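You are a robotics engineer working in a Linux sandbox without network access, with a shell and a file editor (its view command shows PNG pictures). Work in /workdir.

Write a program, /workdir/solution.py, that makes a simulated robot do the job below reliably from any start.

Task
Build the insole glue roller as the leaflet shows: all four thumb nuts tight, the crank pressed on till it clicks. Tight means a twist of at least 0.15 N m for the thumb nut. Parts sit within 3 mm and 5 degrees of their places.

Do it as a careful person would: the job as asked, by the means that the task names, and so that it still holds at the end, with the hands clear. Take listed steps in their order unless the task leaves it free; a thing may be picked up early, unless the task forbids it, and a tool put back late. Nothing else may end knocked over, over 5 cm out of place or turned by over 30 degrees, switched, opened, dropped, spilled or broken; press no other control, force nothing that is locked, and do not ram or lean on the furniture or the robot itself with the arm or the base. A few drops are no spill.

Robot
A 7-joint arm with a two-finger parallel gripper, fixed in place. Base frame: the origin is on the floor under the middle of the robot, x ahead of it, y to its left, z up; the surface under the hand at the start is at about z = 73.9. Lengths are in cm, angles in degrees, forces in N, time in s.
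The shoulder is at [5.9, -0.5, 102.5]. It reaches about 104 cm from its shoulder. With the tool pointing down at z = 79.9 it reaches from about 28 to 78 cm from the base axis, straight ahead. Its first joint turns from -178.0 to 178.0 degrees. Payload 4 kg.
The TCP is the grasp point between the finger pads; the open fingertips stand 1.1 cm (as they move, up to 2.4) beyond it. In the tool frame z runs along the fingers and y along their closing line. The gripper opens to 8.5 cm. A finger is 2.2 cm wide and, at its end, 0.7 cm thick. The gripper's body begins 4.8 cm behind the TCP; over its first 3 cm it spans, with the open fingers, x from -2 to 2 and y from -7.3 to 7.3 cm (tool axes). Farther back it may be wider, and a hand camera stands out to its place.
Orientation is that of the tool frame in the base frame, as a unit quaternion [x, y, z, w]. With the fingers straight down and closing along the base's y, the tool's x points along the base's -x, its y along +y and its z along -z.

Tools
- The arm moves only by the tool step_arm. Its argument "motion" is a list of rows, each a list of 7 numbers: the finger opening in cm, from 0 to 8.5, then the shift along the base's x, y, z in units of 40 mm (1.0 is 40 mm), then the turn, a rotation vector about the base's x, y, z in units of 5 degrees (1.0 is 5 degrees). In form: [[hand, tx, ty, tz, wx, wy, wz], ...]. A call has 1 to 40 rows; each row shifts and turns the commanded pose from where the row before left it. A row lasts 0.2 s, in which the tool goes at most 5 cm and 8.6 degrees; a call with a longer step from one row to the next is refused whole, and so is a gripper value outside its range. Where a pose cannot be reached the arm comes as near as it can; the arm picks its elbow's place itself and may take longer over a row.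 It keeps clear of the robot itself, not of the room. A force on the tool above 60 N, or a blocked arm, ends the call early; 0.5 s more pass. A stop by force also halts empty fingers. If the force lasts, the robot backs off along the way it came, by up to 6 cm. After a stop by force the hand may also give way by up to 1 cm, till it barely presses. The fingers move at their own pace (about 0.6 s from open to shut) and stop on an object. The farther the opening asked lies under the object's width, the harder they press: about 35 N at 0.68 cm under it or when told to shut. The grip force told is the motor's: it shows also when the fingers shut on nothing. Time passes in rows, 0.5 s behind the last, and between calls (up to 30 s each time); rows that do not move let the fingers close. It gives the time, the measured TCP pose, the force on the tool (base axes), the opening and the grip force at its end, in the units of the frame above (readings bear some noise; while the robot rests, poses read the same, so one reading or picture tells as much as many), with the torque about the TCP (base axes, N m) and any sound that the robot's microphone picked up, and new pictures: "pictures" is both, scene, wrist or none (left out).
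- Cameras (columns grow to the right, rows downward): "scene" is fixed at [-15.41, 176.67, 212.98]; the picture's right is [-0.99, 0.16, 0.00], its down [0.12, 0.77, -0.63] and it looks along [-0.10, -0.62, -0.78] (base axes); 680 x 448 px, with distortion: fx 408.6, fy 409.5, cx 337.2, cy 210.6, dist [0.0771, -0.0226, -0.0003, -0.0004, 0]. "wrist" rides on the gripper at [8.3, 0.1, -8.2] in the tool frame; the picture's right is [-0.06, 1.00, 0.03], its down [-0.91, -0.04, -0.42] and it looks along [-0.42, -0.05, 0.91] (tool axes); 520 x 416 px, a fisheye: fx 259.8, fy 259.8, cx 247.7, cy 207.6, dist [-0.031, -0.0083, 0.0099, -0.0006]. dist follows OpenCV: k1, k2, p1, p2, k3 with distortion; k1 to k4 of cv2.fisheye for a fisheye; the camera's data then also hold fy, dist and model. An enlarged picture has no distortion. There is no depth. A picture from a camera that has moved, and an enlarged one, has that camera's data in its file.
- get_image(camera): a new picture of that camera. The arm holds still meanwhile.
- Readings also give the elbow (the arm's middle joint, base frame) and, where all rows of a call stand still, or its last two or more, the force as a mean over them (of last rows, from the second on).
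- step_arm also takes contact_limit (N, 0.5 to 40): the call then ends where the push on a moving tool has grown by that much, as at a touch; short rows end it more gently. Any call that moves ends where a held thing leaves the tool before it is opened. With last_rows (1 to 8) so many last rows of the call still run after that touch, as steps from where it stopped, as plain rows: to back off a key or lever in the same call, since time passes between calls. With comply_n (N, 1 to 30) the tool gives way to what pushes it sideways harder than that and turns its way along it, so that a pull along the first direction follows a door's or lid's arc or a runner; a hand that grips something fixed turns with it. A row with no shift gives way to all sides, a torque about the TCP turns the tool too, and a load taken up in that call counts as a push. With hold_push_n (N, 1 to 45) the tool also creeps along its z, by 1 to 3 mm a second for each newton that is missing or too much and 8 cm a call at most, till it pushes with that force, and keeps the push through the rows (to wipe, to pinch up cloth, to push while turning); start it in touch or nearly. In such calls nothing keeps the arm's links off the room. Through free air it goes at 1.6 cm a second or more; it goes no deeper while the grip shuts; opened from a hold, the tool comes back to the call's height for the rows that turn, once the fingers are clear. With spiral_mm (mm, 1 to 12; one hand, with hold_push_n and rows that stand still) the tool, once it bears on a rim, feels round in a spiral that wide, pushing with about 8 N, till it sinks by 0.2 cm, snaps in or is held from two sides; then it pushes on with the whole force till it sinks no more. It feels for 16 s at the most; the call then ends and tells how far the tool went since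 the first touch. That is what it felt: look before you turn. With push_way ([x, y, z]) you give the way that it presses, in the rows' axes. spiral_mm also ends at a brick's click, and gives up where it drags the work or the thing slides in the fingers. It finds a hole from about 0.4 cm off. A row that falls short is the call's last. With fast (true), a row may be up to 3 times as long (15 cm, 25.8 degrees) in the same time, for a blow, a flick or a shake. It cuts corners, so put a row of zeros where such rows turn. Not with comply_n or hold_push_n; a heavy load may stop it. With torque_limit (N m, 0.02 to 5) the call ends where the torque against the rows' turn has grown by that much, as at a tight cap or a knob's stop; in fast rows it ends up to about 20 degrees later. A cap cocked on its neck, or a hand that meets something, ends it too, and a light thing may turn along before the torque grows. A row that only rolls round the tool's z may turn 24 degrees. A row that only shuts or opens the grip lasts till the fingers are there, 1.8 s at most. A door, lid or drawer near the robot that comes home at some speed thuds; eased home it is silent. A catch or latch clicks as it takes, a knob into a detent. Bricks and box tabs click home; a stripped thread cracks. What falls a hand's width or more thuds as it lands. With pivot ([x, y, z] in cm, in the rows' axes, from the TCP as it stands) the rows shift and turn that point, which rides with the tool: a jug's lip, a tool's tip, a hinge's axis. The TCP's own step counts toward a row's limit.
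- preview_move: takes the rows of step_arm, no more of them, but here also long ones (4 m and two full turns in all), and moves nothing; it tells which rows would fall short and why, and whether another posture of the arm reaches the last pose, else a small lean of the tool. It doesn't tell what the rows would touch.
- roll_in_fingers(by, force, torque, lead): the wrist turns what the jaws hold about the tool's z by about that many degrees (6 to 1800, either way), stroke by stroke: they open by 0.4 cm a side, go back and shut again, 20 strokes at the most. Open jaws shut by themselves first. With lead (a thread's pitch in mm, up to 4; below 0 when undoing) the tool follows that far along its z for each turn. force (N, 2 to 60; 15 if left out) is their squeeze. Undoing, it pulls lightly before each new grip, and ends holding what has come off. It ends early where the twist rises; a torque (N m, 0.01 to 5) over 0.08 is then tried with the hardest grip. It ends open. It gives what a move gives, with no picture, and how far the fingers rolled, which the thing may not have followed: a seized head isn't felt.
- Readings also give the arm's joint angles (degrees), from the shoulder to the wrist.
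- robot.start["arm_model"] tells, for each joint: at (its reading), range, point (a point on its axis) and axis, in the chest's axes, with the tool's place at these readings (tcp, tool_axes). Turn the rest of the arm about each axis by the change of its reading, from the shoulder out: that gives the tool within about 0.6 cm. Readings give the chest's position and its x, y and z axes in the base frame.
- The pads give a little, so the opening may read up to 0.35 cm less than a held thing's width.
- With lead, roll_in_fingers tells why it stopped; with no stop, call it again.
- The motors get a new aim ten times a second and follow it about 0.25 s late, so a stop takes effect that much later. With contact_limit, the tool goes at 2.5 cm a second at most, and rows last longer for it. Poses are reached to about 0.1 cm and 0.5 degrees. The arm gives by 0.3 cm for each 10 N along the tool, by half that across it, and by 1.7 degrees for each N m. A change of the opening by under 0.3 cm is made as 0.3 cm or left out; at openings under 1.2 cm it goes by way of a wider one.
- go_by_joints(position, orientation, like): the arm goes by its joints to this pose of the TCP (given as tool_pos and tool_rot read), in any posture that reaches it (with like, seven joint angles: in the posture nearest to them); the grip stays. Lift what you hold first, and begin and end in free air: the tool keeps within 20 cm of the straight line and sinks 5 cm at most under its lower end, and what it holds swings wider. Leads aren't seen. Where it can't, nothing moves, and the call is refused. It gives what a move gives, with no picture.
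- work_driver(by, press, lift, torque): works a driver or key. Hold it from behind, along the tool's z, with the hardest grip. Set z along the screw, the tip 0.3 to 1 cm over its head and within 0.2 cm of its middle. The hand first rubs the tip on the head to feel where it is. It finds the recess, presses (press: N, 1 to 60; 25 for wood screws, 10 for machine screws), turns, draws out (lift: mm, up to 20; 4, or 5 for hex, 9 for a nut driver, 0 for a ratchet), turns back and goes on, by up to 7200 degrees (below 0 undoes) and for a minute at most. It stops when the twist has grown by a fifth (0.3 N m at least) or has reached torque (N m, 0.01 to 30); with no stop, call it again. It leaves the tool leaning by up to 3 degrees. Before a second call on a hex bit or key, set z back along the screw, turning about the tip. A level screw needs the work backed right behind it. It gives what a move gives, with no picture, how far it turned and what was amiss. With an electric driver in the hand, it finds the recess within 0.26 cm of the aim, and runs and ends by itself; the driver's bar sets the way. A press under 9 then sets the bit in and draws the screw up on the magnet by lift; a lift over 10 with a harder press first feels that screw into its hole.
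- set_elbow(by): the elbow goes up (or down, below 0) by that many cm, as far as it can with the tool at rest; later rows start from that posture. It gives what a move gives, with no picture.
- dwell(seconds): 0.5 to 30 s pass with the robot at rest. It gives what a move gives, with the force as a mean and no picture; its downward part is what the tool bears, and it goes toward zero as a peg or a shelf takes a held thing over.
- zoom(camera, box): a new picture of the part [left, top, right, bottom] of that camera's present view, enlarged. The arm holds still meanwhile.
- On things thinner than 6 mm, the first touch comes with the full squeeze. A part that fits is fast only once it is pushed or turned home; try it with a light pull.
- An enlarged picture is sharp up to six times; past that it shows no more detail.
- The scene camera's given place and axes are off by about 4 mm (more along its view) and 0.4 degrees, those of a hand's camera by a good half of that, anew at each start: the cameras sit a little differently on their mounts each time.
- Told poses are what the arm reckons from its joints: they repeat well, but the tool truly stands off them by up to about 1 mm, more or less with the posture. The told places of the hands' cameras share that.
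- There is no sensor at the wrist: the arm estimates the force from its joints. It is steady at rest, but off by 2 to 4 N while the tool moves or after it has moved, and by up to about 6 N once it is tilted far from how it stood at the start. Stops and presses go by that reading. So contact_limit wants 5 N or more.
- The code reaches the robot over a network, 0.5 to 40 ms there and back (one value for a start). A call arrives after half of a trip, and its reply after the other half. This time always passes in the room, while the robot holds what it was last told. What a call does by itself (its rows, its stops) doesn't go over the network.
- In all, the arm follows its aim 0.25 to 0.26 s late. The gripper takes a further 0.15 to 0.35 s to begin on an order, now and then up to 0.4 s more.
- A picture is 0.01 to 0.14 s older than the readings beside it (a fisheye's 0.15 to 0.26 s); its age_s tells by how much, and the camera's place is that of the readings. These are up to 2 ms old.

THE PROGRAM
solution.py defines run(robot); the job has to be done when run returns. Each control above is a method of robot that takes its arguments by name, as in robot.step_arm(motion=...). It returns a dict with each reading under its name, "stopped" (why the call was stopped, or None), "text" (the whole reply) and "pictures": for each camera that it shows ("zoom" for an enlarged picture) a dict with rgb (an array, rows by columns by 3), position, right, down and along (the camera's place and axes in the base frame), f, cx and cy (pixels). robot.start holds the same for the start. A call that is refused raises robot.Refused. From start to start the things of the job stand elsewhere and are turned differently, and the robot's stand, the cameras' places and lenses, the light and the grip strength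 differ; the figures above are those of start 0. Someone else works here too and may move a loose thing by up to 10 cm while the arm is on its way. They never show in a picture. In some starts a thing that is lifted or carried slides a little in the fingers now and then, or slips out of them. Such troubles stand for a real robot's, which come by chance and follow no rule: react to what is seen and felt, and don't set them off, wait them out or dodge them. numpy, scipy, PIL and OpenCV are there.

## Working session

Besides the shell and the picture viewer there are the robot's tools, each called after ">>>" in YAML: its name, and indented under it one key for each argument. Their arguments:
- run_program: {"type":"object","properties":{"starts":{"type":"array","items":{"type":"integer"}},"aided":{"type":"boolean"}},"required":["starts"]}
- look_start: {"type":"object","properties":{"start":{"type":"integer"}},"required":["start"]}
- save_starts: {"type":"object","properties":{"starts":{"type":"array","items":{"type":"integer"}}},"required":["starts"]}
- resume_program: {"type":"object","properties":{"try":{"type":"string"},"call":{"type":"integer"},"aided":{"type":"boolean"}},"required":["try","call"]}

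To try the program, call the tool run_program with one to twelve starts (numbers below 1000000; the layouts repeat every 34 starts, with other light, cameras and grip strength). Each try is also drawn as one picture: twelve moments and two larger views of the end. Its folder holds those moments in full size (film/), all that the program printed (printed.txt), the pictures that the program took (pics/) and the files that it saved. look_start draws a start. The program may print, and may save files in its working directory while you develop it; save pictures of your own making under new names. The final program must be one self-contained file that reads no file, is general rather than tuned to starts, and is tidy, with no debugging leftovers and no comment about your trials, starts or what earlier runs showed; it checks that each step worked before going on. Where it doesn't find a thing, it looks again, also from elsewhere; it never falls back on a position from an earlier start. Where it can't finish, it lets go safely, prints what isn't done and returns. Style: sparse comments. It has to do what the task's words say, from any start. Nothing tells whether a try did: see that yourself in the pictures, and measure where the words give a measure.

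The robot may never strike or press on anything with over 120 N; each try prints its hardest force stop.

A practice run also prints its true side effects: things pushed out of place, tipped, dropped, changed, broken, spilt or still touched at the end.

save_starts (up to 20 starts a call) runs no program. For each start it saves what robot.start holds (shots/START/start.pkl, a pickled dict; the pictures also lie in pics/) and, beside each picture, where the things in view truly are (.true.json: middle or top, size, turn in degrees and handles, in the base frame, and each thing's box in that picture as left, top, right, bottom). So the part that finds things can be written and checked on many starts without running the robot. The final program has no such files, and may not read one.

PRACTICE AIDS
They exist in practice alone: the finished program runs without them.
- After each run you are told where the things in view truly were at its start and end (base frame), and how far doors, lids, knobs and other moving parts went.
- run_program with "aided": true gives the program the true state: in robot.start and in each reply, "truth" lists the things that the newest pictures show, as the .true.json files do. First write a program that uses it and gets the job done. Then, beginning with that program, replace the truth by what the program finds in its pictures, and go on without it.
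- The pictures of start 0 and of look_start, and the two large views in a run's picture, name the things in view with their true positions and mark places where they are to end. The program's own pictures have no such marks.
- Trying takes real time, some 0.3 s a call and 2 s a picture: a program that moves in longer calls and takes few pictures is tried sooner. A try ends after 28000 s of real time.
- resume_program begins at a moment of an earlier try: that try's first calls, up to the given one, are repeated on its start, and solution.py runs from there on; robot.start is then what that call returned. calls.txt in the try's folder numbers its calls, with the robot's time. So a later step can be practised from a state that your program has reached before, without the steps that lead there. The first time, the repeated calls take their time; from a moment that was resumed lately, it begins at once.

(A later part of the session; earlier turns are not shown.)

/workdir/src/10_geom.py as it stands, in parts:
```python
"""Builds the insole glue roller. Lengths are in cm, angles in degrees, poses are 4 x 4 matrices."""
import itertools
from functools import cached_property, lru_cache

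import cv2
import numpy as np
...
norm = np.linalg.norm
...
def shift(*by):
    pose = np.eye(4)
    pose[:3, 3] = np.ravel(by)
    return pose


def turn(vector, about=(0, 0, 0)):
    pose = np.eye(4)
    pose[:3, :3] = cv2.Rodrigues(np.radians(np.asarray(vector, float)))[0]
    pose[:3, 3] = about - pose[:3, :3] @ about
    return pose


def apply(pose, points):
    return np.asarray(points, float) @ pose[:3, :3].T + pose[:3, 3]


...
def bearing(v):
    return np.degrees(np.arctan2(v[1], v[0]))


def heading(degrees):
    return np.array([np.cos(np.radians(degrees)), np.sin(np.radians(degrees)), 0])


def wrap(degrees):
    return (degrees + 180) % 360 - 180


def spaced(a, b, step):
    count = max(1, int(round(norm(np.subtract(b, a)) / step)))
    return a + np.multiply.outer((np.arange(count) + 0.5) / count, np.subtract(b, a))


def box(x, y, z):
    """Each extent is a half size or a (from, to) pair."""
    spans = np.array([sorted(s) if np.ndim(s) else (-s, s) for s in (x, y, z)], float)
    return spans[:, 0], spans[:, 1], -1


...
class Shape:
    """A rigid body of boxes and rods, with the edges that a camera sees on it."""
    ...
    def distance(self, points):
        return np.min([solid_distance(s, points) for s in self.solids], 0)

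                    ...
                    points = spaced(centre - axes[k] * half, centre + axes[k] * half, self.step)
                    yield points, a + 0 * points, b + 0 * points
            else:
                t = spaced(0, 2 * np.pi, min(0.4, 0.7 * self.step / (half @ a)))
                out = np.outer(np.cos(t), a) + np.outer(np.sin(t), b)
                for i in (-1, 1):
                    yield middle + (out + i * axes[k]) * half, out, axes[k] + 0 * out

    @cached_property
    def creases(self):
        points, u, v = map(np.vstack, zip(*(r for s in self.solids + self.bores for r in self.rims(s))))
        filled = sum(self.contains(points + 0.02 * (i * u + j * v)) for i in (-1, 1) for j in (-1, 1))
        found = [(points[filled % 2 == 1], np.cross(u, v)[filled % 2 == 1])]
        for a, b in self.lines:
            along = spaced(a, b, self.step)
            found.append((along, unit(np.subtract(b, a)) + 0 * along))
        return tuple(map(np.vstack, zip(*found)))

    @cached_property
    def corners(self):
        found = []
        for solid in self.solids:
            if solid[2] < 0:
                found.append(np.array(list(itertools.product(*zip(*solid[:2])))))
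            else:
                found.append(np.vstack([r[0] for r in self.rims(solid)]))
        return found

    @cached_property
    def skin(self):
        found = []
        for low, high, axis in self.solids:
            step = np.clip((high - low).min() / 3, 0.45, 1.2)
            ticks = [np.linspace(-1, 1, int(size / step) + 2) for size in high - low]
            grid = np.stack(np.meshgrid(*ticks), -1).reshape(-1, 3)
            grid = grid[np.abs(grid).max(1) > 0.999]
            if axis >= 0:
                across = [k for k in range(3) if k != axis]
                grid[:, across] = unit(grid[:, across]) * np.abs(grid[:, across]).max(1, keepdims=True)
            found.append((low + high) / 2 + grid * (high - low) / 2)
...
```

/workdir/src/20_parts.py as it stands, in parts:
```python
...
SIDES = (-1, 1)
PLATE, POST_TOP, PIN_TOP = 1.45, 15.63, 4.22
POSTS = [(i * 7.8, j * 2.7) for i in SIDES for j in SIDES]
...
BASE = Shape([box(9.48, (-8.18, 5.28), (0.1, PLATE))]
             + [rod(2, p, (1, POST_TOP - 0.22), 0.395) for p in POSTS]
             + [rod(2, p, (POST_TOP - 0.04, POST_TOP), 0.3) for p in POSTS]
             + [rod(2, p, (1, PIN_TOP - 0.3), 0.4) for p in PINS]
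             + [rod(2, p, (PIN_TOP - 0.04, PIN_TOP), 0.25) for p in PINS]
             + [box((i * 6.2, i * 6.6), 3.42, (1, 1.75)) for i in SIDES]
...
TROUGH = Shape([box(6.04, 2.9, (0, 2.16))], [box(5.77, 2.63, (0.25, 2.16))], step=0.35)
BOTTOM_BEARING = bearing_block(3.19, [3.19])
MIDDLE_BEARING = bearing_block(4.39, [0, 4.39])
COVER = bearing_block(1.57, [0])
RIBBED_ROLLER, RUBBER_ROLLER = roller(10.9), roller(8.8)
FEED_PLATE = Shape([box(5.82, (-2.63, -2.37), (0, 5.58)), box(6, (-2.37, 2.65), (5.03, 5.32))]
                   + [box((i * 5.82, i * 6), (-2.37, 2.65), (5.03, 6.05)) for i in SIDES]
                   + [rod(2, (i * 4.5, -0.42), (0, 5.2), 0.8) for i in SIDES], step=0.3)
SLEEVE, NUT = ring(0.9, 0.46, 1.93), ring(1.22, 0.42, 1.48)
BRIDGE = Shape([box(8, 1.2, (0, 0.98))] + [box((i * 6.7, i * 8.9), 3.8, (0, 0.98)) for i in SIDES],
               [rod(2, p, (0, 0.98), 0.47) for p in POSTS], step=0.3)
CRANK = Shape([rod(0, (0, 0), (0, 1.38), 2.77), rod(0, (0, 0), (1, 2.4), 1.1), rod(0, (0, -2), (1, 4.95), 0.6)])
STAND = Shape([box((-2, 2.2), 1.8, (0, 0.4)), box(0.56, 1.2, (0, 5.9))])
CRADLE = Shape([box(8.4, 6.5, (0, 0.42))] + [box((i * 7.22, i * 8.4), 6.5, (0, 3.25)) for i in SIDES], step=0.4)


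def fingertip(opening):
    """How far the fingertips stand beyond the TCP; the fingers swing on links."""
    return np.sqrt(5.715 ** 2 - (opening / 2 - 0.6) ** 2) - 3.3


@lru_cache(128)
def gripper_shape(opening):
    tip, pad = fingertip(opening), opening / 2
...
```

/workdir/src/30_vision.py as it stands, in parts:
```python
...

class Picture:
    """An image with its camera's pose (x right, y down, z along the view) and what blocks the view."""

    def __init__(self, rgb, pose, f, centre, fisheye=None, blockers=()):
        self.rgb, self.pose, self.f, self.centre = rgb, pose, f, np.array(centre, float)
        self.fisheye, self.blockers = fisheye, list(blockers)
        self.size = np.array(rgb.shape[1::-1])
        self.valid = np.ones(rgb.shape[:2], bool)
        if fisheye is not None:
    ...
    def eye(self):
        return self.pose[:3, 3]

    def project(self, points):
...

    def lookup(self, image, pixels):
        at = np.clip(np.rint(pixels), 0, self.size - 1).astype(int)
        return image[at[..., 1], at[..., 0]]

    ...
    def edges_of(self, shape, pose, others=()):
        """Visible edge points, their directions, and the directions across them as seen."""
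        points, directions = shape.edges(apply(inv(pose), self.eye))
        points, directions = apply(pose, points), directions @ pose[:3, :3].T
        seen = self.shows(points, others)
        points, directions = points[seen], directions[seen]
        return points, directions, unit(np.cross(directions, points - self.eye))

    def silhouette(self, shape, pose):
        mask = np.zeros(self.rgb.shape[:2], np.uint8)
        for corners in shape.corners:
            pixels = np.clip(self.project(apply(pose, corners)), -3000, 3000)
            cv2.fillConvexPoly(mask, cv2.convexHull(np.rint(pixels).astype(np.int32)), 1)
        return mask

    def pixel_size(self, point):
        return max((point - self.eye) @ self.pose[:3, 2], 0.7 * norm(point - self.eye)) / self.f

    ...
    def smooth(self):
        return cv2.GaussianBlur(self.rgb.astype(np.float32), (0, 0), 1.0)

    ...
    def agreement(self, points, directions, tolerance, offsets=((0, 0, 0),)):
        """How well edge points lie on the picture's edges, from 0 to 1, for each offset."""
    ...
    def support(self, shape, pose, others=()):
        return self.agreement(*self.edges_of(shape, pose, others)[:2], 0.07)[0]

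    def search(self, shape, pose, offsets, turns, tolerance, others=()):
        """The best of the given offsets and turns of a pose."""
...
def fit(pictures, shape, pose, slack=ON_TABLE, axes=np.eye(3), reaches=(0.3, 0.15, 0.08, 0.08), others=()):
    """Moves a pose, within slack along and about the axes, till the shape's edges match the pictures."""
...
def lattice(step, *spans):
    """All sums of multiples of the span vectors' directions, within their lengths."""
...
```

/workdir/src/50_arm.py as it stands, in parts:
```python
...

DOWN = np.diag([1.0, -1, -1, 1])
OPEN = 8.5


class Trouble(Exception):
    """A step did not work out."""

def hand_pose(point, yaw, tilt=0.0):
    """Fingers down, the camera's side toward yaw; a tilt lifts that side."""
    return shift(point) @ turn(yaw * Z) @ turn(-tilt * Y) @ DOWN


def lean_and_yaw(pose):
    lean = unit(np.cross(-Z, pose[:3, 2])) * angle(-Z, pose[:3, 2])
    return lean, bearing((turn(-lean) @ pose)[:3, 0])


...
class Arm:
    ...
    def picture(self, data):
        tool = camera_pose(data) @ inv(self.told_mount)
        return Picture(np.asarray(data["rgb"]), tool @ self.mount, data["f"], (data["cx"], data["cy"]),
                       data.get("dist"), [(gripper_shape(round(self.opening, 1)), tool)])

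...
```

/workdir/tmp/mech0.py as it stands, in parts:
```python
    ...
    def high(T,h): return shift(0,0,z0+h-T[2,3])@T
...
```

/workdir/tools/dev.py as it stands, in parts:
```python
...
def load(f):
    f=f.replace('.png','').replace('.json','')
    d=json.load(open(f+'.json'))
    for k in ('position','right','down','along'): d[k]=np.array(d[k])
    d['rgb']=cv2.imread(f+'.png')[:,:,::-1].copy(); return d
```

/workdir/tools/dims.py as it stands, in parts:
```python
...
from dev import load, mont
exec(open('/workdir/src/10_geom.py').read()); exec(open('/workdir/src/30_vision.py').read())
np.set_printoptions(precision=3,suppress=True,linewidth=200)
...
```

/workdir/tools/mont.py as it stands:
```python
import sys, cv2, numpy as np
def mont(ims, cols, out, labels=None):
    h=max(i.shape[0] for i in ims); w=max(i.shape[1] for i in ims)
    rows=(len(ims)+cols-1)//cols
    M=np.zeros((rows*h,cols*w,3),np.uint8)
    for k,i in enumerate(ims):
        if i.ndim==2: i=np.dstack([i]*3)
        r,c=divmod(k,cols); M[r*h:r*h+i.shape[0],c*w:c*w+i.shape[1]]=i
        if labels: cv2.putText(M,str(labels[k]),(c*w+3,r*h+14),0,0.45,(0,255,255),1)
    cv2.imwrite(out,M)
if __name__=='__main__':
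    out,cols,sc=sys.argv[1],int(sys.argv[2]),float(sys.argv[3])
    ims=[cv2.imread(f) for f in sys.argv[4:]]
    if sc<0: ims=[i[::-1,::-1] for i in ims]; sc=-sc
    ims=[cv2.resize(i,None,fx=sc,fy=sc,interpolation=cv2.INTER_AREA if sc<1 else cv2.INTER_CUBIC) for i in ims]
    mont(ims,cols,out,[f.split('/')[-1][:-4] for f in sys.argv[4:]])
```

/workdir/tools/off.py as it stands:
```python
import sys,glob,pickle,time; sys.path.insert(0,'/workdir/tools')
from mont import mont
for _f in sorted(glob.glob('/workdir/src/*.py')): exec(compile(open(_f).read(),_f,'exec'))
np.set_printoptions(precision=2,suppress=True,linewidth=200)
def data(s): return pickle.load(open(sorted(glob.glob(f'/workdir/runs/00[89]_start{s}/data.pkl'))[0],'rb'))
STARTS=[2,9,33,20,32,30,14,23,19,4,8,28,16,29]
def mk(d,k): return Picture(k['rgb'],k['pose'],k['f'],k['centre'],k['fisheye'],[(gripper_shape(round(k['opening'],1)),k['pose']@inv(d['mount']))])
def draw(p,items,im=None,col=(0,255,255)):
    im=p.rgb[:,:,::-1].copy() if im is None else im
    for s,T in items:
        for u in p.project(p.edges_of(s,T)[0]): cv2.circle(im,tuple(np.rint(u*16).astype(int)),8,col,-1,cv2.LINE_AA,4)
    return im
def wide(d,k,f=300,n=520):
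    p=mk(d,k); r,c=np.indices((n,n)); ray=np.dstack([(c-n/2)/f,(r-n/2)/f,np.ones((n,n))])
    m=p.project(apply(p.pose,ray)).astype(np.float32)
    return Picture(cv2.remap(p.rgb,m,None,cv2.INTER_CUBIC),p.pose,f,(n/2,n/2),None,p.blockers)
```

View /workdir/tmp/a.png

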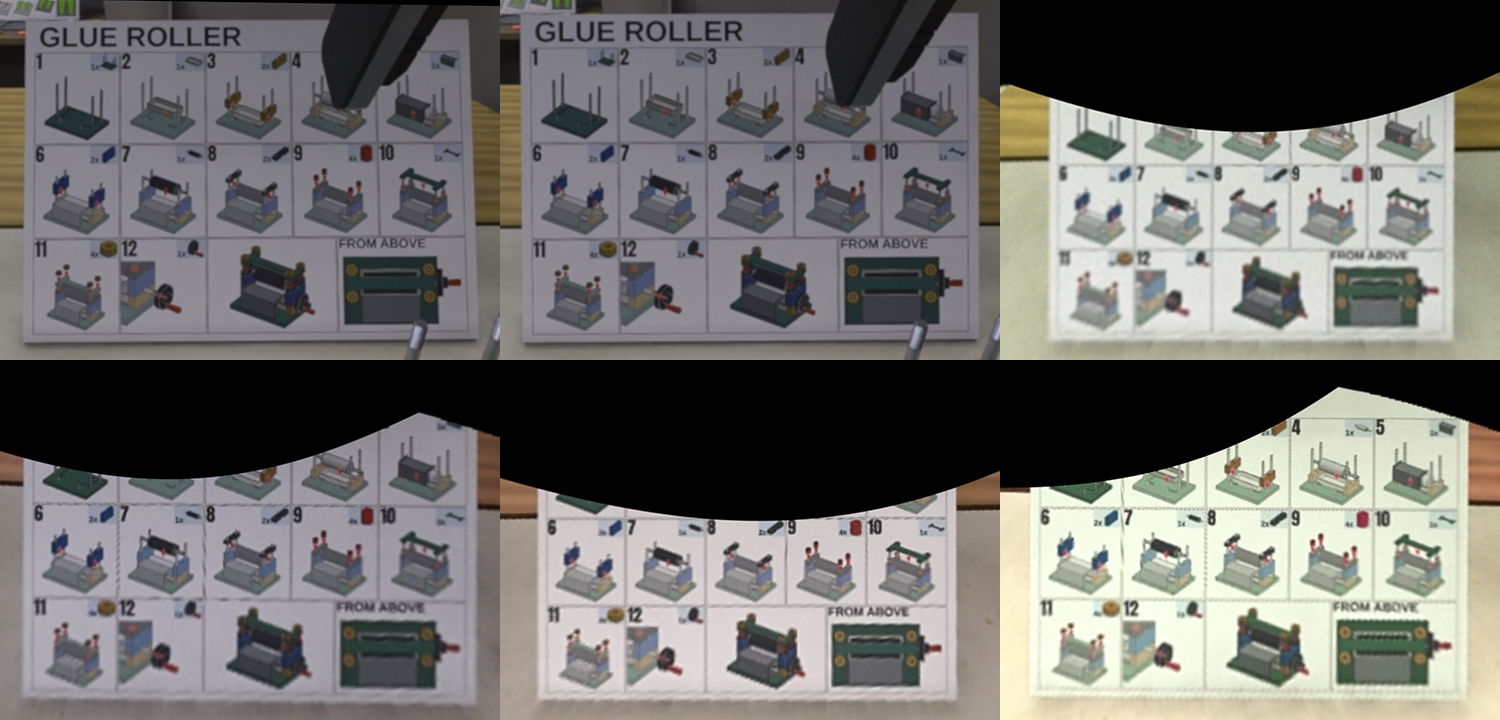

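```bash
cd /workdir && cat > src/25_kinds.py <<'E'
def leaflet_shape(width):
    """The leaflet's sheet with the ruled lines between its panels."""
    rows, columns = np.linspace(0.02, 0.645, 4), np.linspace(-0.478, 0.478, 6)
    lines = [((columns[0], z), (columns[-1], z)) for z in rows] + [((0.191, rows[0]), (0.191, rows[1]))]
    lines += [((x, rows[k in (3, 4) and 1 or 0]), (x, rows[-1])) for k, x in enumerate(columns)]
    return Shape([box(width / 2, (0, 0.05), (0, 0.72 * width))],
                 lines=np.insert(width * np.array(lines), 1, 0, axis=2), step=2.0)


Grip = namedtuple("Grip", "cost pose width")


def pinches(centre, yaw, width, depths, cost=0.0, slides=(0, -0.6, 0.6), tilts=range(-180, 180, 15)):
    """Tool poses on a part with the pads on centre and the fingertips so deep beyond it."""
    return [Grip(cost + abs(tilt) / 30 + 0.7 * k + 2 * abs(slide),
                 hand_pose(centre, yaw + flip, tilt) @ shift(-slide, 0, depth - fingertip(width)), width)
            for flip in (0, 180) for tilt in tilts for k, depth in enumerate(depths) for slide in slides]


def bearing_grips(height, depths):
    return (pinches((0, 0, height - 0.5), 90, 1.78, depths, slides=(0, 0.15))
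            + pinches((0, 0, height / 2), 0, 7.58, (0.55, 0.25), cost=1.2))


def turns(axis, count):
    return [turn(360 * k / count * axis) for k in range(count)]


@dataclass(eq=False)
class Kind:
    """Seats are poses on the base; entry is the height at which the part begins to engage."""
    name: str
    shape: Shape
    colour: str
    spins: int = 2
    seats: tuple = ()
    grips: tuple = ()
    entry: float = POST_TOP
    reversible: bool = False
    rolls: bool = False
    stored_at: float = 0.0

    @cached_property
    def symmetries(self):
        overturns = turns(X, 24) if self.rolls else [np.eye(4)] + [turn(180 * Y, self.shape.centre)] * self.reversible
        return [a @ b for a in turns(Z, self.spins) for b in overturns]

    def lying(self, vector):
        """The pose on the table when turned over by vector."""
        pose = turn(vector) @ shift(-self.shape.centre)
        return shift(-apply(pose, self.shape.hull)[:, 2].min() * Z) @ pose


def at_ends(z):
    return tuple(shift(i * 7.8, 0, z) for i in SIDES)


def on_posts(z):
    return tuple(shift(*post, z) for post in POSTS)


base = Kind("base", BASE, "green", 1)
cradle = Kind("cradle", CRADLE, "any")
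stand = Kind("crank stand", STAND, "any", 1)
trough = Kind("glue trough", TROUGH, "grey", 2, (shift(0, 0, PLATE),),
              pinches((0, 0, 1.4), 0, 5.8, (0.7, 0.3)) + pinches((5.9, 0, 1.6), 90, 0.27, (0.8, 0.3), 4, (0,)), 1.75)
bottom_bearing = Kind("bottom bearing", BOTTOM_BEARING, "brass", 2, at_ends(PLATE), bearing_grips(3.19, (0.7, 0.4)))
ribbed_roller = Kind("ribbed roller", RIBBED_ROLLER, "grey", 1, (shift(0, 0, 4.6),),
                     pinches((0, 0, 0), 0, 4.38, (0.7,), slides=(0,)), 3.0, rolls=True, stored_at=3.0)
feed_plate = Kind("feed plate", FEED_PLATE, "grey", 1, (shift(0, -5.18, PLATE),),
                  pinches((0, 0.01, 5.17), 0, 5.28, (0.65,), slides=(0,))
                  + pinches((5.91, 0, 5.7), 90, 0.18, (0.3,), 6, (0,)), PIN_TOP)
middle_bearing = Kind("middle bearing", MIDDLE_BEARING, "blue", 2, at_ends(4.65), bearing_grips(4.39, (1.0, 0.6)),
                      reversible=True)
rubber_roller = Kind("rubber roller", RUBBER_ROLLER, "dark", 2, (shift(0, 0, 9.0),),
                     pinches((0, 0, 0), 0, 4.38, (1.0, 0.6), slides=(0,)), 7.4, rolls=True, stored_at=3.0)
cover = Kind("bearing cover", COVER, "dark", 2, at_ends(9.05), bearing_grips(1.57, (0.7, 0.3)))
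sleeve = Kind("buffer sleeve", SLEEVE, "red", 24, on_posts(10.65), pinches((0, 0, 1.0), 0, 1.8, (0.6, 0.25)),
              reversible=True)
bridge = Kind("top bridge", BRIDGE, "green", 2, (shift(0, 0, 12.65),),
              pinches((0, 0, 0.6), 0, 2.4, (0.4, 0.2)) + pinches((7.8, 2.6, 0.6), 90, 2.2, (0.4, 0.2), 5),
              reversible=True)
nut = Kind("thumb nut", NUT, "brass", 24, on_posts(13.65), pinches((0, 0, 0.8), 0, 2.44, (0.5, 0.25)), reversible=True)
crank = Kind("crank", CRANK, "dark", 1, (shift(9.3, 0, 4.6),), stored_at=4.46)

ORDER = (trough, bottom_bearing, ribbed_roller, feed_plate, middle_bearing, rubber_roller, cover, sleeve, bridge,
         nut, crank)
BY_SIZE = (base, rubber_roller, ribbed_roller, cradle, feed_plate, trough, bridge, crank, middle_bearing,
           bottom_bearing, cover, nut, sleeve)
STAND_UNDER_CRANK = shift(-1.0, 0, -4.46)


E
python - <<'E'
s=open('/workdir/src/10_geom.py').read()
s=s.replace("import itertools\n","import itertools\nfrom collections import namedtuple\nfrom dataclasses import dataclass\n")
s=s.replace('''    @cached_property
    def skin(self):''','''    @cached_property
    def hull(self):
        return np.vstack(self.corners)

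    @cached_property
    def probes(self):
        """A few points spread through the body's bulk."""
        points = np.random.default_rng(0).uniform(self.low, self.high, (4000, 3))
        depth = self.distance(points)
        points, chosen = points[depth < max(-0.51, 0.7 * np.median(depth[depth < 0]))], [self.centre]
        for _ in range(24):
            chosen.append(points[np.min([norm(points - c, axis=1) for c in chosen], 0).argmax()])
        return np.array(chosen[1:])

    @cached_property
    def skin(self):''')
open('/workdir/src/10_geom.py','w').write(s)
s=open('/workdir/src/30_vision.py').read()
s=s.replace('''    def lookup(self''','''    def on_level(self, pixels, z):
        rays = np.c_[(pixels - self.centre) / self.f, np.ones(len(pixels))] @ self.pose[:3, :3].T
        return self.eye + rays * (z - self.eye[2]) / np.minimum(rays[:, 2:], -0.3)

    def lookup(self''')
s=s.replace('''            pixels = np.clip(self.project(apply(pose, corners)), -3000, 3000)
            cv2.fillConvexPoly(mask, cv2.convexHull(np.rint(pixels).astype(np.int32)), 1)
        return mask
''','''            points = apply(pose, corners)
            if ((points - self.eye) @ self.pose[:3, 2]).min() < 1:
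                points = np.vstack([points + t * (corner - points) for corner in points[:8] for t in spaced(0, 1, 0.05)])
                points = points[(points - self.eye) @ self.pose[:3, 2] > 1]
            if len(points):
                cv2.fillConvexPoly(mask, cv2.convexHull(np.rint(self.project(points)).astype(np.int32)), 1)
        return mask > 0
''')
s=s.replace('''    @cached_property
    def edge_distances(self):''','''    @cached_property
    def colours(self):
        """Masks of the table and of the parts' colours, judged against the table's own colour."""
        level = np.log(self.smooth + 10)
        soft = cv2.GaussianBlur(level, (0, 0), 1.0)
        slope = np.hypot(cv2.Sobel(soft, cv2.CV_32F, 1, 0), cv2.Sobel(soft, cv2.CV_32F, 0, 1)).max(2) / 8
        even = ~grown(slope > max(0.012, 3 * np.percentile(slope, 30)), 2)
        labels = cv2.connectedComponents(even.astype(np.uint8), connectivity=4)[1]
        bare = labels == np.bincount(labels[even], np.exp(3 * level.mean(2))[even], 1).argmax()
        level = level - np.median(level[bare], 0)
        red, blue, light = level[..., 0] - level[..., 1], level[..., 2] - level[..., 1], level.mean(2)
        plain = (np.abs(blue - red) < 0.09) & (np.abs(light + 0.15) < 0.4)
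        table = cv2.fillConvexPoly(0 * labels, cv2.convexHull(np.argwhere(bare)[:, ::-1]), 1) > 0
        bare = grown(bare, 4) & plain
        grey = (np.abs(red + 0.04) < 0.15) & (np.abs(blue - 0.12) < 0.19) & ~bare
        return {"table": table, "bare": bare, "plain": plain, "any": ~bare, "grey": grey,
                "dark": grey & (light < -0.25),
                "green": (red < -0.14) & (blue < -0.7 * red),
                "blue": (blue > 0.2) & (blue - red > 0.36),
                "red": red + 0.3 * np.minimum(blue, 0) > 0.26,
                "brass": (blue < -0.15) & (red + 0.5 * blue < 0.2)}

    @cached_property
    def edge_distances(self):''')
s=s.replace('''class Picture:''','''def grown(mask, by):
    return cv2.dilate(mask.astype(np.uint8), cv2.getStructuringElement(cv2.MORPH_ELLIPSE, (2 * by + 1,) * 2)) > 0


class Picture:''')
open('/workdir/src/30_vision.py','w').write(s)
E
cat > src/40_scan.py <<'E'
# ---------------------------------------------------------------- finding things

def best_match(picture, kind, rest, blob, mask, open_view, others):
    """The pose, turned and shifted from rest, in which a kind of part explains a patch of its colour best."""
    shape, step = kind.shape, np.clip(kind.shape.radius / 16, 0.2, 0.6)
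    rest = shift(-apply(rest, shape.centre) * (X + Y)) @ rest
    places = picture.on_level(np.argwhere(blob)[:, ::-1], apply(rest, shape.centre)[2]) * (X + Y)
    places = np.unique(np.rint(places / step), axis=0) * step
    period = 360 / kind.spins if abs(rest[2, 2]) > 0.9 else 360
    allowed, trials = grown(mask, 1) | ~open_view, []
    for yaw in np.arange(0, period, max(4, 30 / shape.radius)):
        pose = turn(yaw * Z) @ rest
        pixels = picture.project(places[:, None] + apply(pose, shape.probes))
        cover = (picture.lookup(allowed, pixels).mean(1) + picture.lookup(mask, pixels).mean(1)) / 2
        trials.append((pose, cover))
    needed = max(0.6, max(cover.max() for _, cover in trials) - 0.2)
    found = []
    for pose, cover in trials:
        if cover.max() > needed:
            middle, offsets = places[cover.argmax()], places[cover > needed]
            points, directions, _ = picture.edges_of(shape, shift(middle) @ pose)
            few = slice(None, None, len(points) // 120 + 1)
            scores = picture.agreement(points[few], directions[few], 1.2 * step, offsets - middle)
            scores = scores * cover[cover > needed]
            found.append((scores.max(), shift(offsets[scores.argmax()]) @ pose))
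    found = sorted(found, key=lambda f: -f[0])
    poses = [refine(picture, kind, pose, others) for score, pose in found[:4] if score > max(0.25, 0.8 * found[0][0])]
    return max(((likeness(picture, kind, pose, open_view, others), pose) for pose in poses),
               key=lambda f: f[0], default=(0, None))


def refine(picture, kind, pose, others=()):
    spin = 0 if kind.spins > 2 and abs(pose[2, 2]) > 0.9 else 60
    return fit([picture], kind.shape, pose, (5, 5, 0, 0, 0, spin), reaches=(0.45, 0.25, 0.12, 0.08), others=others)


def likeness(picture, kind, pose, open_view, others):
    """From 0 to 1: the part's edges are there, its colour fills it and does not go on around it."""
    inside, colour = picture.silhouette(kind.shape, pose), picture.colours[kind.colour]
    border = int(0.25 / picture.pixel_size(pose[:3, 3])) + 2
    around = grown(inside, 2 * border) & ~grown(inside, border) & open_view
    if (inside & open_view).sum() <= 0.25 * inside.sum() or not around.any():
        return 0.0
    filled = min(1, colour[inside & open_view].mean() / 0.75)
    return picture.support(kind.shape, pose, others) * filled * min(1, 1.25 - 0.8 * colour[around].mean())


def find_leaflet(picture, table, origin):
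    """Searches the far part of a view for the leaflet, which leans back and faces the robot."""
    lean, facing = turn(-30 * X), bearing(picture.eye - origin)
    middle = picture.eye * (X + Y) + 22 * heading(facing) + table * Z
    shape, found = leaflet_shape(43), []
    for yaw in np.arange(facing - 135, facing - 44, 3):
        pose = shift(middle) @ turn(yaw * Z) @ lean
        found.append(picture.search(shape, pose, lattice(1.2, 22 * heading(yaw), 22 * heading(yaw + 90)), [0 * Z], 1.4))
    best = (0, None, None)
    for (_, pose), width in itertools.product(sorted(found, key=lambda f: -f[0])[:3], range(38, 50)):
        shape = leaflet_shape(width)
        pose = picture.search(shape, pose, lattice(0.5, 3 * X, 3 * Y), [-1.5 * Z, 0 * Z, 1.5 * Z], 0.7)[1]
        pose = fit([picture], shape, pose, reaches=(0.5, 0.3))
        best = max(best, (picture.support(shape, pose), shape, pose), key=lambda f: f[0])
    return best


E
cat > tmp/t_leaf.py <<'E'
exec(open('tools/off.py').read())
ims=[];out={}
for s in STARTS:
    d=data(s); p=wide(d,d['survey'][5]); t=time.time()
    sc,sh,T=find_leaflet(p,d['B'][2,3],6*X); print(s,round(sc,2),sh.high[0]*2,T[:2,3],round(norm(T[:2,3]-[6,0])),round(wrap(bearing(T[:3,0])+90-bearing(p.eye-6*X))),round(wrap(bearing(T[:3,3]-6*X)-bearing(p.eye-6*X))),round(time.time()-t,1))
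    ims.append(cv2.resize(draw(p,[(sh,T)],col=(0,0,255))[:300],None,fx=.7,fy=.7,interpolation=cv2.INTER_AREA)); out[s]=(sh.high[0]*2,T)
pickle.dump(out,open('tmp/leaf.pkl','wb'))
mont(ims,5,'tmp/a.png')
E
python tmp/t_leaf.py
```

```text
Traceback (most recent call last):
  File "/workdir/tmp/t_leaf.py", line 1, in <module>
    exec(open('tools/off.py').read())
    ~~~~^^^^^^^^^^^^^^^^^^^^^^^^^^^^^
  File "<string>", line 3, in <module>
  File "/workdir/src/25_kinds.py", line 66, in <module>
    pinches((0, 0, 1.4), 0, 5.8, (0.7, 0.3)) + pinches((5.9, 0, 1.6), 90, 0.27, (0.8, 0.3), 4, (0,)), 1.75)
    ~~~~~~~^^^^^^^^^^^^^^^^^^^^^^^^^^^^^^^^^
  File "/workdir/src/25_kinds.py", line 16, in pinches
    hand_pose(centre, yaw + flip, tilt) @ shift(-slide, 0, depth - fingertip(width)), width)
    ^^^^^^^^^
NameError: name 'hand_pose' is not defined
```

```bash
cd /workdir && python - <<'E'
s=open('/workdir/src/50_arm.py').read()
hp=s[s.index('def hand_pose'):s.index('def lean_and_yaw')]
s=s.replace(hp,'').replace("DOWN = np.diag([1.0, -1, -1, 1])\nOPEN = 8.5\n\n\n","")
open('/workdir/src/50_arm.py','w').write(s)
s=open('/workdir/src/20_parts.py').read()
s=s.replace("def fingertip(","DOWN = np.diag([1.0, -1, -1, 1])\nOPEN = 8.5\n\n\n"+hp+"def fingertip(").replace("step=0.4)\n\n\nDOWN","step=0.4)\n\nDOWN")
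open('/workdir/src/20_parts.py','w').write(s)
E
export OMP_NUM_THREADS=1; python tmp/t_leaf.py
```

```text
2 0.4 45.0 [40.95 67.27] 76 -13 -5 0.5
9 0.61 45.0 [78.64 43.88] 85 -6 -14 0.5
33 0.61 44.0 [42.4 64.8] 74 -16 -5 0.5
20 0.44 43.0 [78.77 40.35] 83 1 -8 0.4
32 0.45 39.0 [60.18 57.46] 79 -17 -8 0.3
30 0.52 38.0 [ 59.79 -65.01] 84 1 -1 0.3
14 0.52 40.0 [51.11 65.38] 79 -7 3 0.4
23 0.54 43.0 [52.56 59.84] 76 -9 -8 0.5
19 0.44 40.0 [55.78 53.08] 73 -5 -12 0.4
4 0.63 42.0 [ 76.36 -33.18] 78 1 6 0.4
8 0.49 49.0 [ 63.39 -44.92] 73 9 2 0.4
28 0.35 46.0 [62.49 59.62] 82 -14 -5 0.4
16 0.42 46.0 [68.12 21.48] 66 -20 -8 0.5
29 0.51 49.0 [ 89.17 -23.36] 86 -10 -16 0.3
```

View /workdir/tmp/a.png

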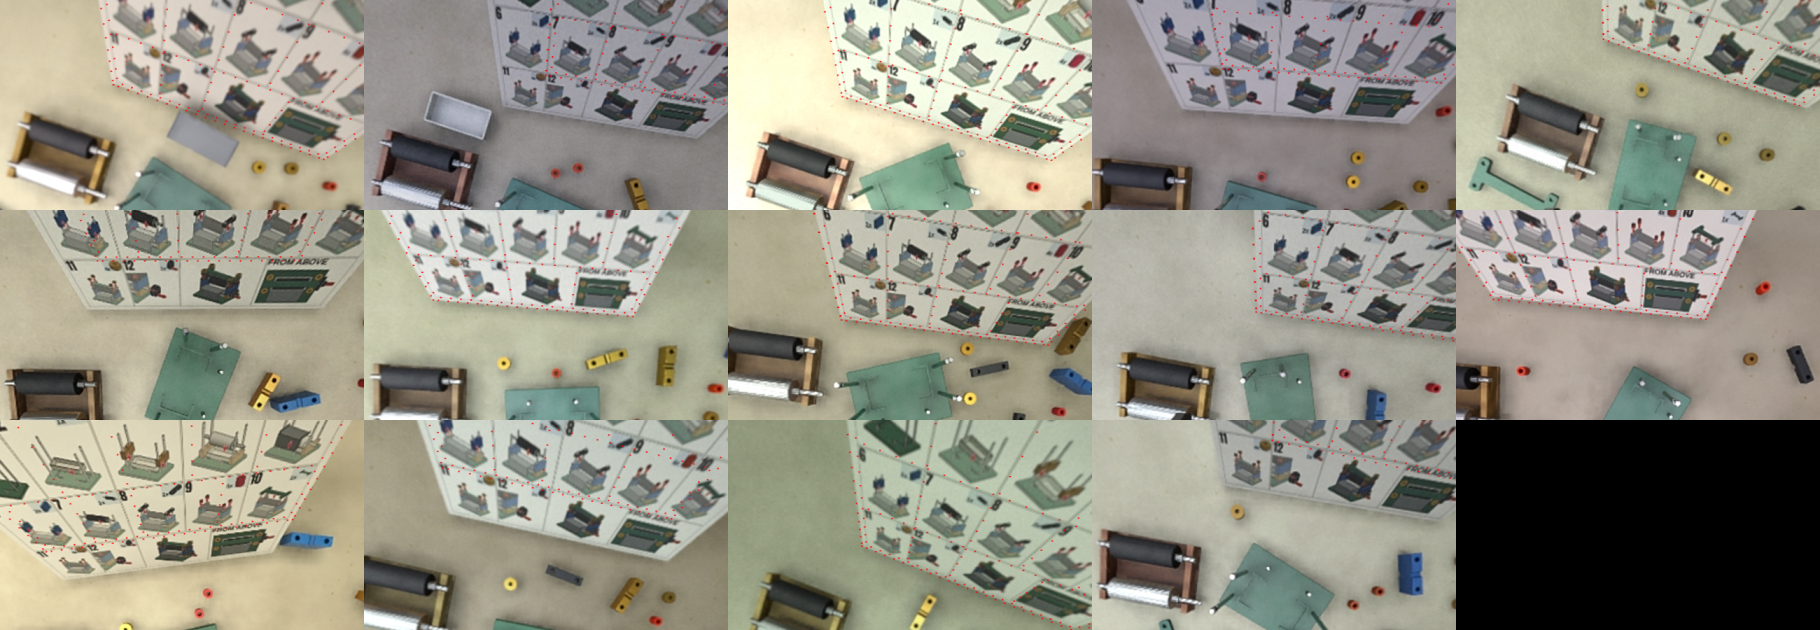

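```bash
cd /workdir && python - <<'E'
s=open('/workdir/src/40_scan.py').read()
s=s[:s.index('def find_leaflet')]+'''def find_leaflet(picture, middle, facing):
    """Searches round middle for the leaflet: a ruled sheet that leans back, with two dark drawings at its foot."""
    def spots(*spans):
        return np.vstack([spaced((x0, 0, z0), (x1, 0, z1), 0.04) for x0, z0, x1, z1 in spans])

    colours, grid, found = picture.colours, lattice(1.0, 24 * heading(facing), 24 * heading(facing + 90)), []
    inked = picture.smooth.mean(2) < 0.68 * cv2.dilate(picture.smooth.mean(2), np.ones((61, 61)))
    signs = [(inked, spots((0.23, 0.055, 0.39, 0.055), (0.22, 0.07, 0.22, 0.17), (0.4, 0.07, 0.4, 0.17),
                           (0.23, 0.17, 0.39, 0.17), (0.01, 0.16, 0.1, 0.08))),
             (colours["bare"], spots((-0.5, -0.05, 0.5, -0.05), (-0.54, 0, -0.54, 0.25), (0.54, 0, 0.54, 0.25)))]
    for width, yaw in itertools.product(range(37, 50, 2), np.arange(facing - 132, facing - 47, 3)):
        shape, pose = leaflet_shape(width), shift(middle) @ turn(yaw * Z) @ turn(-30 * X)
        offsets, scores = grid, np.ones(len(grid))
        for (mask, points), keep in zip(signs, (60, 30)):
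            scores = scores * (0.2 + picture.lookup(mask, picture.project(offsets[:, None]
                                                                          + apply(pose, width * points))).mean(1))
            offsets, scores = offsets[np.argsort(-scores)[:keep]], -np.sort(-scores)[:keep]
        scores *= picture.agreement(*picture.edges_of(shape, shift(offsets[0]) @ pose)[:2], 1.1, offsets - offsets[0])
        found.append((scores.max(), shape, shift(offsets[scores.argmax()]) @ pose))
    return max(found, key=lambda f: f[0])


'''
open('/workdir/src/40_scan.py','w').write(s)
s=open('/workdir/src/25_kinds.py').read()
s=s.replace("def leaflet_shape","@lru_cache\ndef leaflet_shape").replace("rows[k in (3, 4) and 1 or 0]","rows[1 if k in (3, 4) else 0]")
open('/workdir/src/25_kinds.py','w').write(s)
E
sed -i "s/find_leaflet(p,d\['B'\]\[2,3\],6\*X)/find_leaflet(p,d['B'][:3,3]+22*heading(bearing(p.eye-6*X)),bearing(p.eye-6*X))/; s/round(norm(T\[:2,3\]-\[6,0\]))/round(norm(T[:2,3]-d['B'][:2,3]))/" tmp/t_leaf.py; python tmp/t_leaf.py
```

```text
2 0.76 47.0 [40.35 67.35] 18 -12 -5 0.6
9 1.19 39.0 [66.4  46.68] 22 -6 -8 0.6
33 1.2 45.0 [42.45 64.11] 13 -15 -5 0.6
20 1.01 45.0 [67.73 39.97] 21 3 -4 0.6
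32 1.01 41.0 [60.55 56.14] 22 -18 -9 0.5
30 1.22 47.0 [ 52.39 -59.56] 15 3 -3 0.5
14 1.21 41.0 [51.33 64.88] 24 -6 2 0.6
23 1.0 43.0 [52.35 60.4 ] 15 -9 -8 0.6
19 0.83 41.0 [56.19 52.32] 23 -3 -13 0.6
4 1.25 43.0 [ 76.7  -32.74] 23 0 7 0.6
8 0.72 41.0 [ 57.82 -40.61] 18 9 2 0.5
28 1.08 45.0 [57.15 53.33] 24 -15 -5 0.5
16 0.92 45.0 [68.3  21.31] 20 -18 -8 0.6
29 0.95 41.0 [ 82.63 -11.2 ] 22 -9 -8 0.6
```

View /workdir/tmp/a.png

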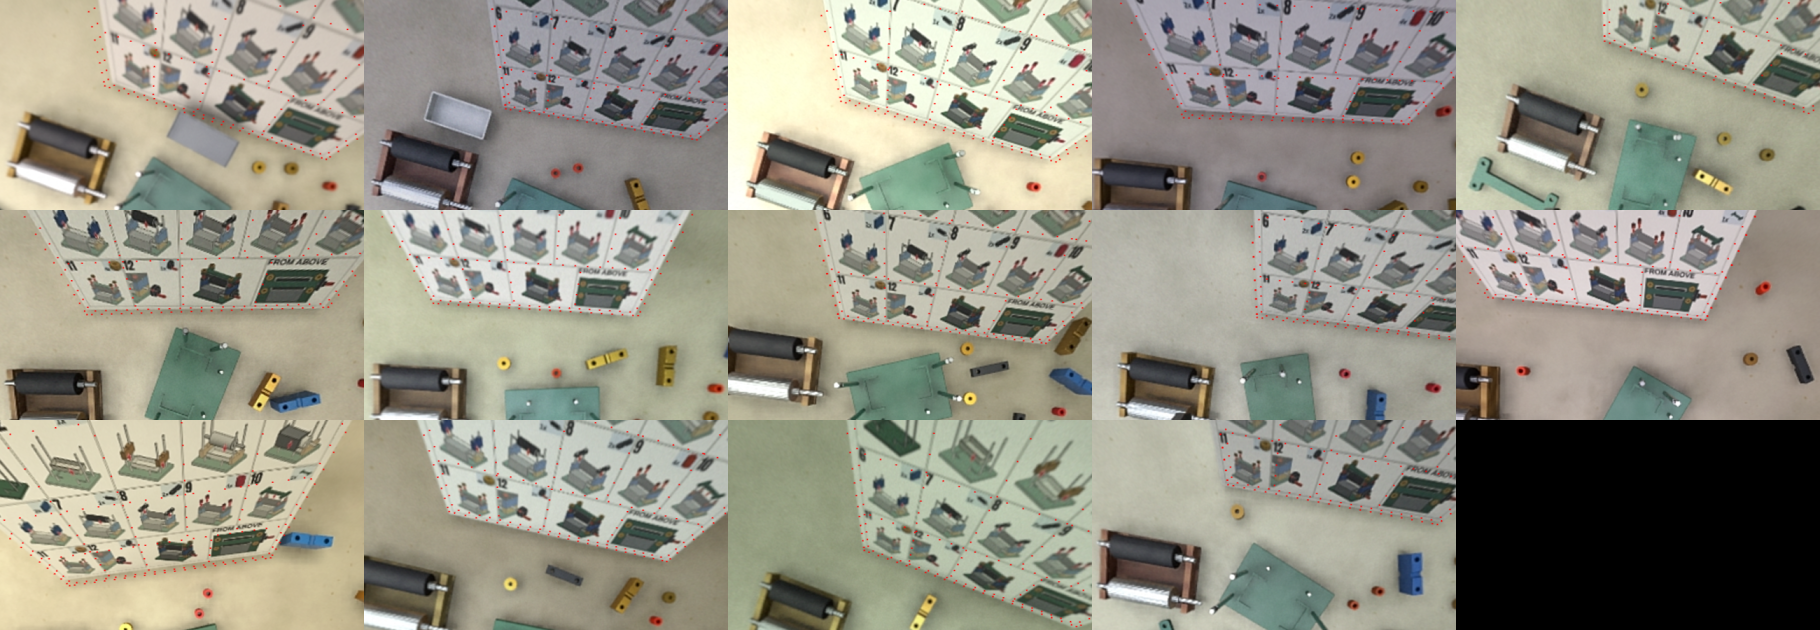

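```bash
cd /workdir && cat > src/45_bench.py <<'E'
@dataclass(eq=False)
class Thing:
    kind: Kind
    pose: np.ndarray
    score: float = 1.0
    seen_from: float = np.inf

    @property
    def centre(self):
        return apply(self.pose, self.kind.shape.centre)


class Bench:
    """What is known of the table: loose things, the parts built onto the base, and bare ground."""

    def __init__(self, table):
        self.table, self.things, self.built, self.leaflet, self.bare = table, [], [], [], set()

    def all(self, kind):
        return [thing for thing in self.things if thing.kind is kind]

    @property
    def base(self):
        return self.all(base)[0]

    def open_seats(self, kind):
        return [seat for seat in kind.seats if not any(seat is taken for _, taken in self.built)]

    def missing(self, kind):
        return (len(self.open_seats(kind)) if kind.seats else 1) - len(self.all(kind))

    def bodies_of(self, thing):
        bodies = [(thing.kind.shape, thing.pose)]
        if thing.kind is base:
            bodies += [(kind.shape, thing.pose @ seat) for kind, seat in self.built]
        return bodies

    def bodies(self, near, within, but=None):
        return [body for thing in self.things for body in self.bodies_of(thing)
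                if thing is not but and norm((thing.centre - near)[:2]) < within + thing.kind.shape.radius]

    def observe(self, picture, kinds=BY_SIZE, fallen=False):
        """Checks the known things against a wide picture and looks for others in what is left of it."""
        clear = cv2.rectangle(np.ones(picture.rgb.shape[:2], np.uint8), (0, 0), tuple(picture.size - 1), 0, 7) > 0
        for body in picture.blockers:
            clear &= ~grown(picture.silhouette(*body), 5)
        view = clear & grown(picture.colours["table"], 12)
        for body in self.leaflet:
            view &= ~picture.silhouette(*body)
        for kind in kinds:
            for thing in self.all(kind):
                if self.still_there(picture, thing, view, clear):
                    view &= ~self.outline(picture, thing)
                else:
                    self.things.remove(thing)
            self.spot(picture, kind, view, clear, fallen and self.missing(kind) > 0)
            for thing in sorted(self.all(kind), key=lambda t: t.score)[:max(0, -self.missing(kind))]:
                self.things.remove(thing)
        ground = picture.on_level(np.argwhere(picture.colours["bare"] & view)[::3, ::-1], self.table)
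        self.bare |= set(map(tuple, np.unique(np.rint(ground[:, :2]).astype(int), axis=0)))

    def outline(self, picture, thing):
        bodies = self.bodies_of(thing)
        if thing.kind is crank and thing.pose[2, 3] > self.table + 4:
            bodies.append((STAND, thing.pose @ STAND_UNDER_CRANK))
        return grown(np.any([picture.silhouette(*body) for body in bodies], 0), 3)

    def still_there(self, picture, thing, view, clear):
        kind, distance = thing.kind, norm(thing.centre - picture.eye)
        pixels = picture.project(apply(thing.pose, kind.shape.probes))
        if picture.lookup(view, pixels).mean() < 0.5:
            return True
        others = self.bodies(thing.centre, 10, thing) + self.bodies_of(thing)[1:]
        pose = thing.pose if kind is base else refine(picture, kind, thing.pose, others)
        score = likeness(picture, kind, pose, view, others)
        if score > SURE and distance < thing.seen_from and picture.lookup(clear, pixels).all():
            thing.pose, thing.score, thing.seen_from = pose, max(score, thing.score), distance
        return score > 0.35 or kind is base or picture.lookup(view & ~picture.colours[kind.colour], pixels).mean() < 0.45

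    def spot(self, picture, kind, view, clear, fallen):
        rests = [shift(kind.stored_at * Z)] + (kind.fallen_poses if fallen else [])
        least = 0.3 * np.prod(np.sort(np.ptp(kind.shape.corners[0], axis=0))[:2])
        least *= (picture.f / (picture.eye[2] - self.table)) ** 2
        untried = picture.colours[kind.colour] & view
        while True:
            mask = cv2.morphologyEx((untried & view).astype(np.uint8), cv2.MORPH_OPEN, np.ones((3, 3)))
            _, labels, stats, _ = cv2.connectedComponentsWithStats(grown(mask, 2).astype(np.uint8))
            if len(stats) < 2 or stats[1:, 4].max() < least:
                return
            blob = labels == 1 + stats[1:, 4].argmax()
            others = self.bodies(picture.on_level(np.argwhere(blob)[:, ::-1], self.table).mean(0), 14)
            matches = [best_match(picture, kind, shift(self.table * Z) @ rest, blob, blob, view, others)
                       for rest in rests]
            score, pose = max(matches, key=lambda m: m[0])
            if score > SURE and picture.lookup(clear, picture.project(apply(pose, kind.shape.corners[0]))).all():
                self.things.append(Thing(kind, pose, score, norm(pose[:3, 3] - picture.eye)))
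                view &= ~self.outline(picture, self.things[-1])
            else:
                untried &= ~blob


E
python - <<'E'
s=open('/workdir/src/40_scan.py').read()
s=s.replace("finding things\n\n","finding things\n\nSURE = 0.5\n\n\n")
open('/workdir/src/40_scan.py','w').write(s)
E
cat > tmp/t_scan.py <<'E'
exec(open('tools/off.py').read())
LF=pickle.load(open('tmp/leaf.pkl','rb')); ims=[]; SC={}
for s in [int(a) for a in sys.argv[1:]] or STARTS:
    d=data(s); b=Bench(d['B'][2,3]); b.leaflet=[(leaflet_shape(LF[s][0]),LF[s][1])]; t=time.time()
    th=list({(t['name'],tuple(t['centre'])):t for t in d['truth']}.values()); msg=set()
    for k in d['survey'][1:]:
        p=wide(d,k); b.observe(p)
        if len(sys.argv)>1:
            im=draw(p,[(t.kind.shape,t.pose) for t in b.things],col=(0,0,255)); im[p.colours['bare']]//=2; ims.append(im[:440])
            for x in b.things: cv2.putText(im,f'{x.kind.name[:3]}{x.score:.2f}',tuple(np.clip(p.project(x.centre),-99,999).astype(int)+[8,-8]),0,.35,(0,255,255))
        for x in b.things:
            e=min([norm((x.centre-t['centre'])[:2]) for t in th if t['name'].endswith(x.kind.name)],default=0)
            if e>1.2 and x.kind is not nut: msg.add(f'FALSE {x.kind.name} {x.score:.2f} {e:.1f}')
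    for x in b.things: SC.setdefault(x.kind.name,[]).append(x.score)
    print(s,round(time.time()-t,1),'missing',[(k.name,b.missing(k)) for k in BY_SIZE if b.missing(k)],msg or '')
for k,v in SC.items(): print(k,np.percentile(v,[0,10,50]),end='; ')
if ims: mont(ims,3,'tmp/a.png')
E
export OMP_NUM_THREADS=1; python tmp/t_scan.py && python tmp/t_scan.py 2 >/dev/null
```

```text
2 28.5 missing [('glue trough', 1)] {'FALSE feed plate 0.60 32.8'}
9 23.1 missing [('glue trough', 1)] 
33 28.4 missing [('glue trough', 1), ('bearing cover', 1)] {'FALSE feed plate 0.69 13.2'}
20 27.3 missing [('glue trough', 1)] {'FALSE ribbed roller 0.70 1.8', 'FALSE ribbed roller 0.70 2.1'}
32 21.7 missing [('bottom bearing', 1)] 
30 20.9 missing [('bearing cover', 1)] 
14 20.9 missing [] 
23 23.6 missing [('cradle', 1), ('glue trough', 1)] 
19 18.3 missing [('glue trough', 1)] 
4 23.4 missing [('glue trough', 1)] {'FALSE ribbed roller 0.62 1.9', 'FALSE ribbed roller 0.62 1.8'}
8 22.2 missing [('glue trough', 1)] {'FALSE ribbed roller 0.73 2.4', 'FALSE ribbed roller 0.73 2.1'}
28 24.4 missing [('glue trough', 1)] {'FALSE ribbed roller 0.61 2.0'}
16 19.7 missing [('glue trough', 1), ('thumb nut', 1)] 
29 25.8 missing [('glue trough', 1)] 
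middle bearing [0.69 0.74 0.82]; bottom bearing [0.73 0.77 0.81]; bearing cover [0.66 0.76 0.82]; thumb nut [0.7  0.86 0.91]; buffer sleeve [0.52 0.59 0.66]; base [0.62 0.65 0.74]; ribbed roller [0.57 0.58 0.66]; top bridge [0.75 0.81 0.83]; rubber roller [0.59 0.6  0.67]; cradle [0.53 0.57 0.77]; feed plate [0.57 0.69 0.76]; crank [0.54 0.57 0.66]; glue trough [0.61 0.61 0.62]; 
```

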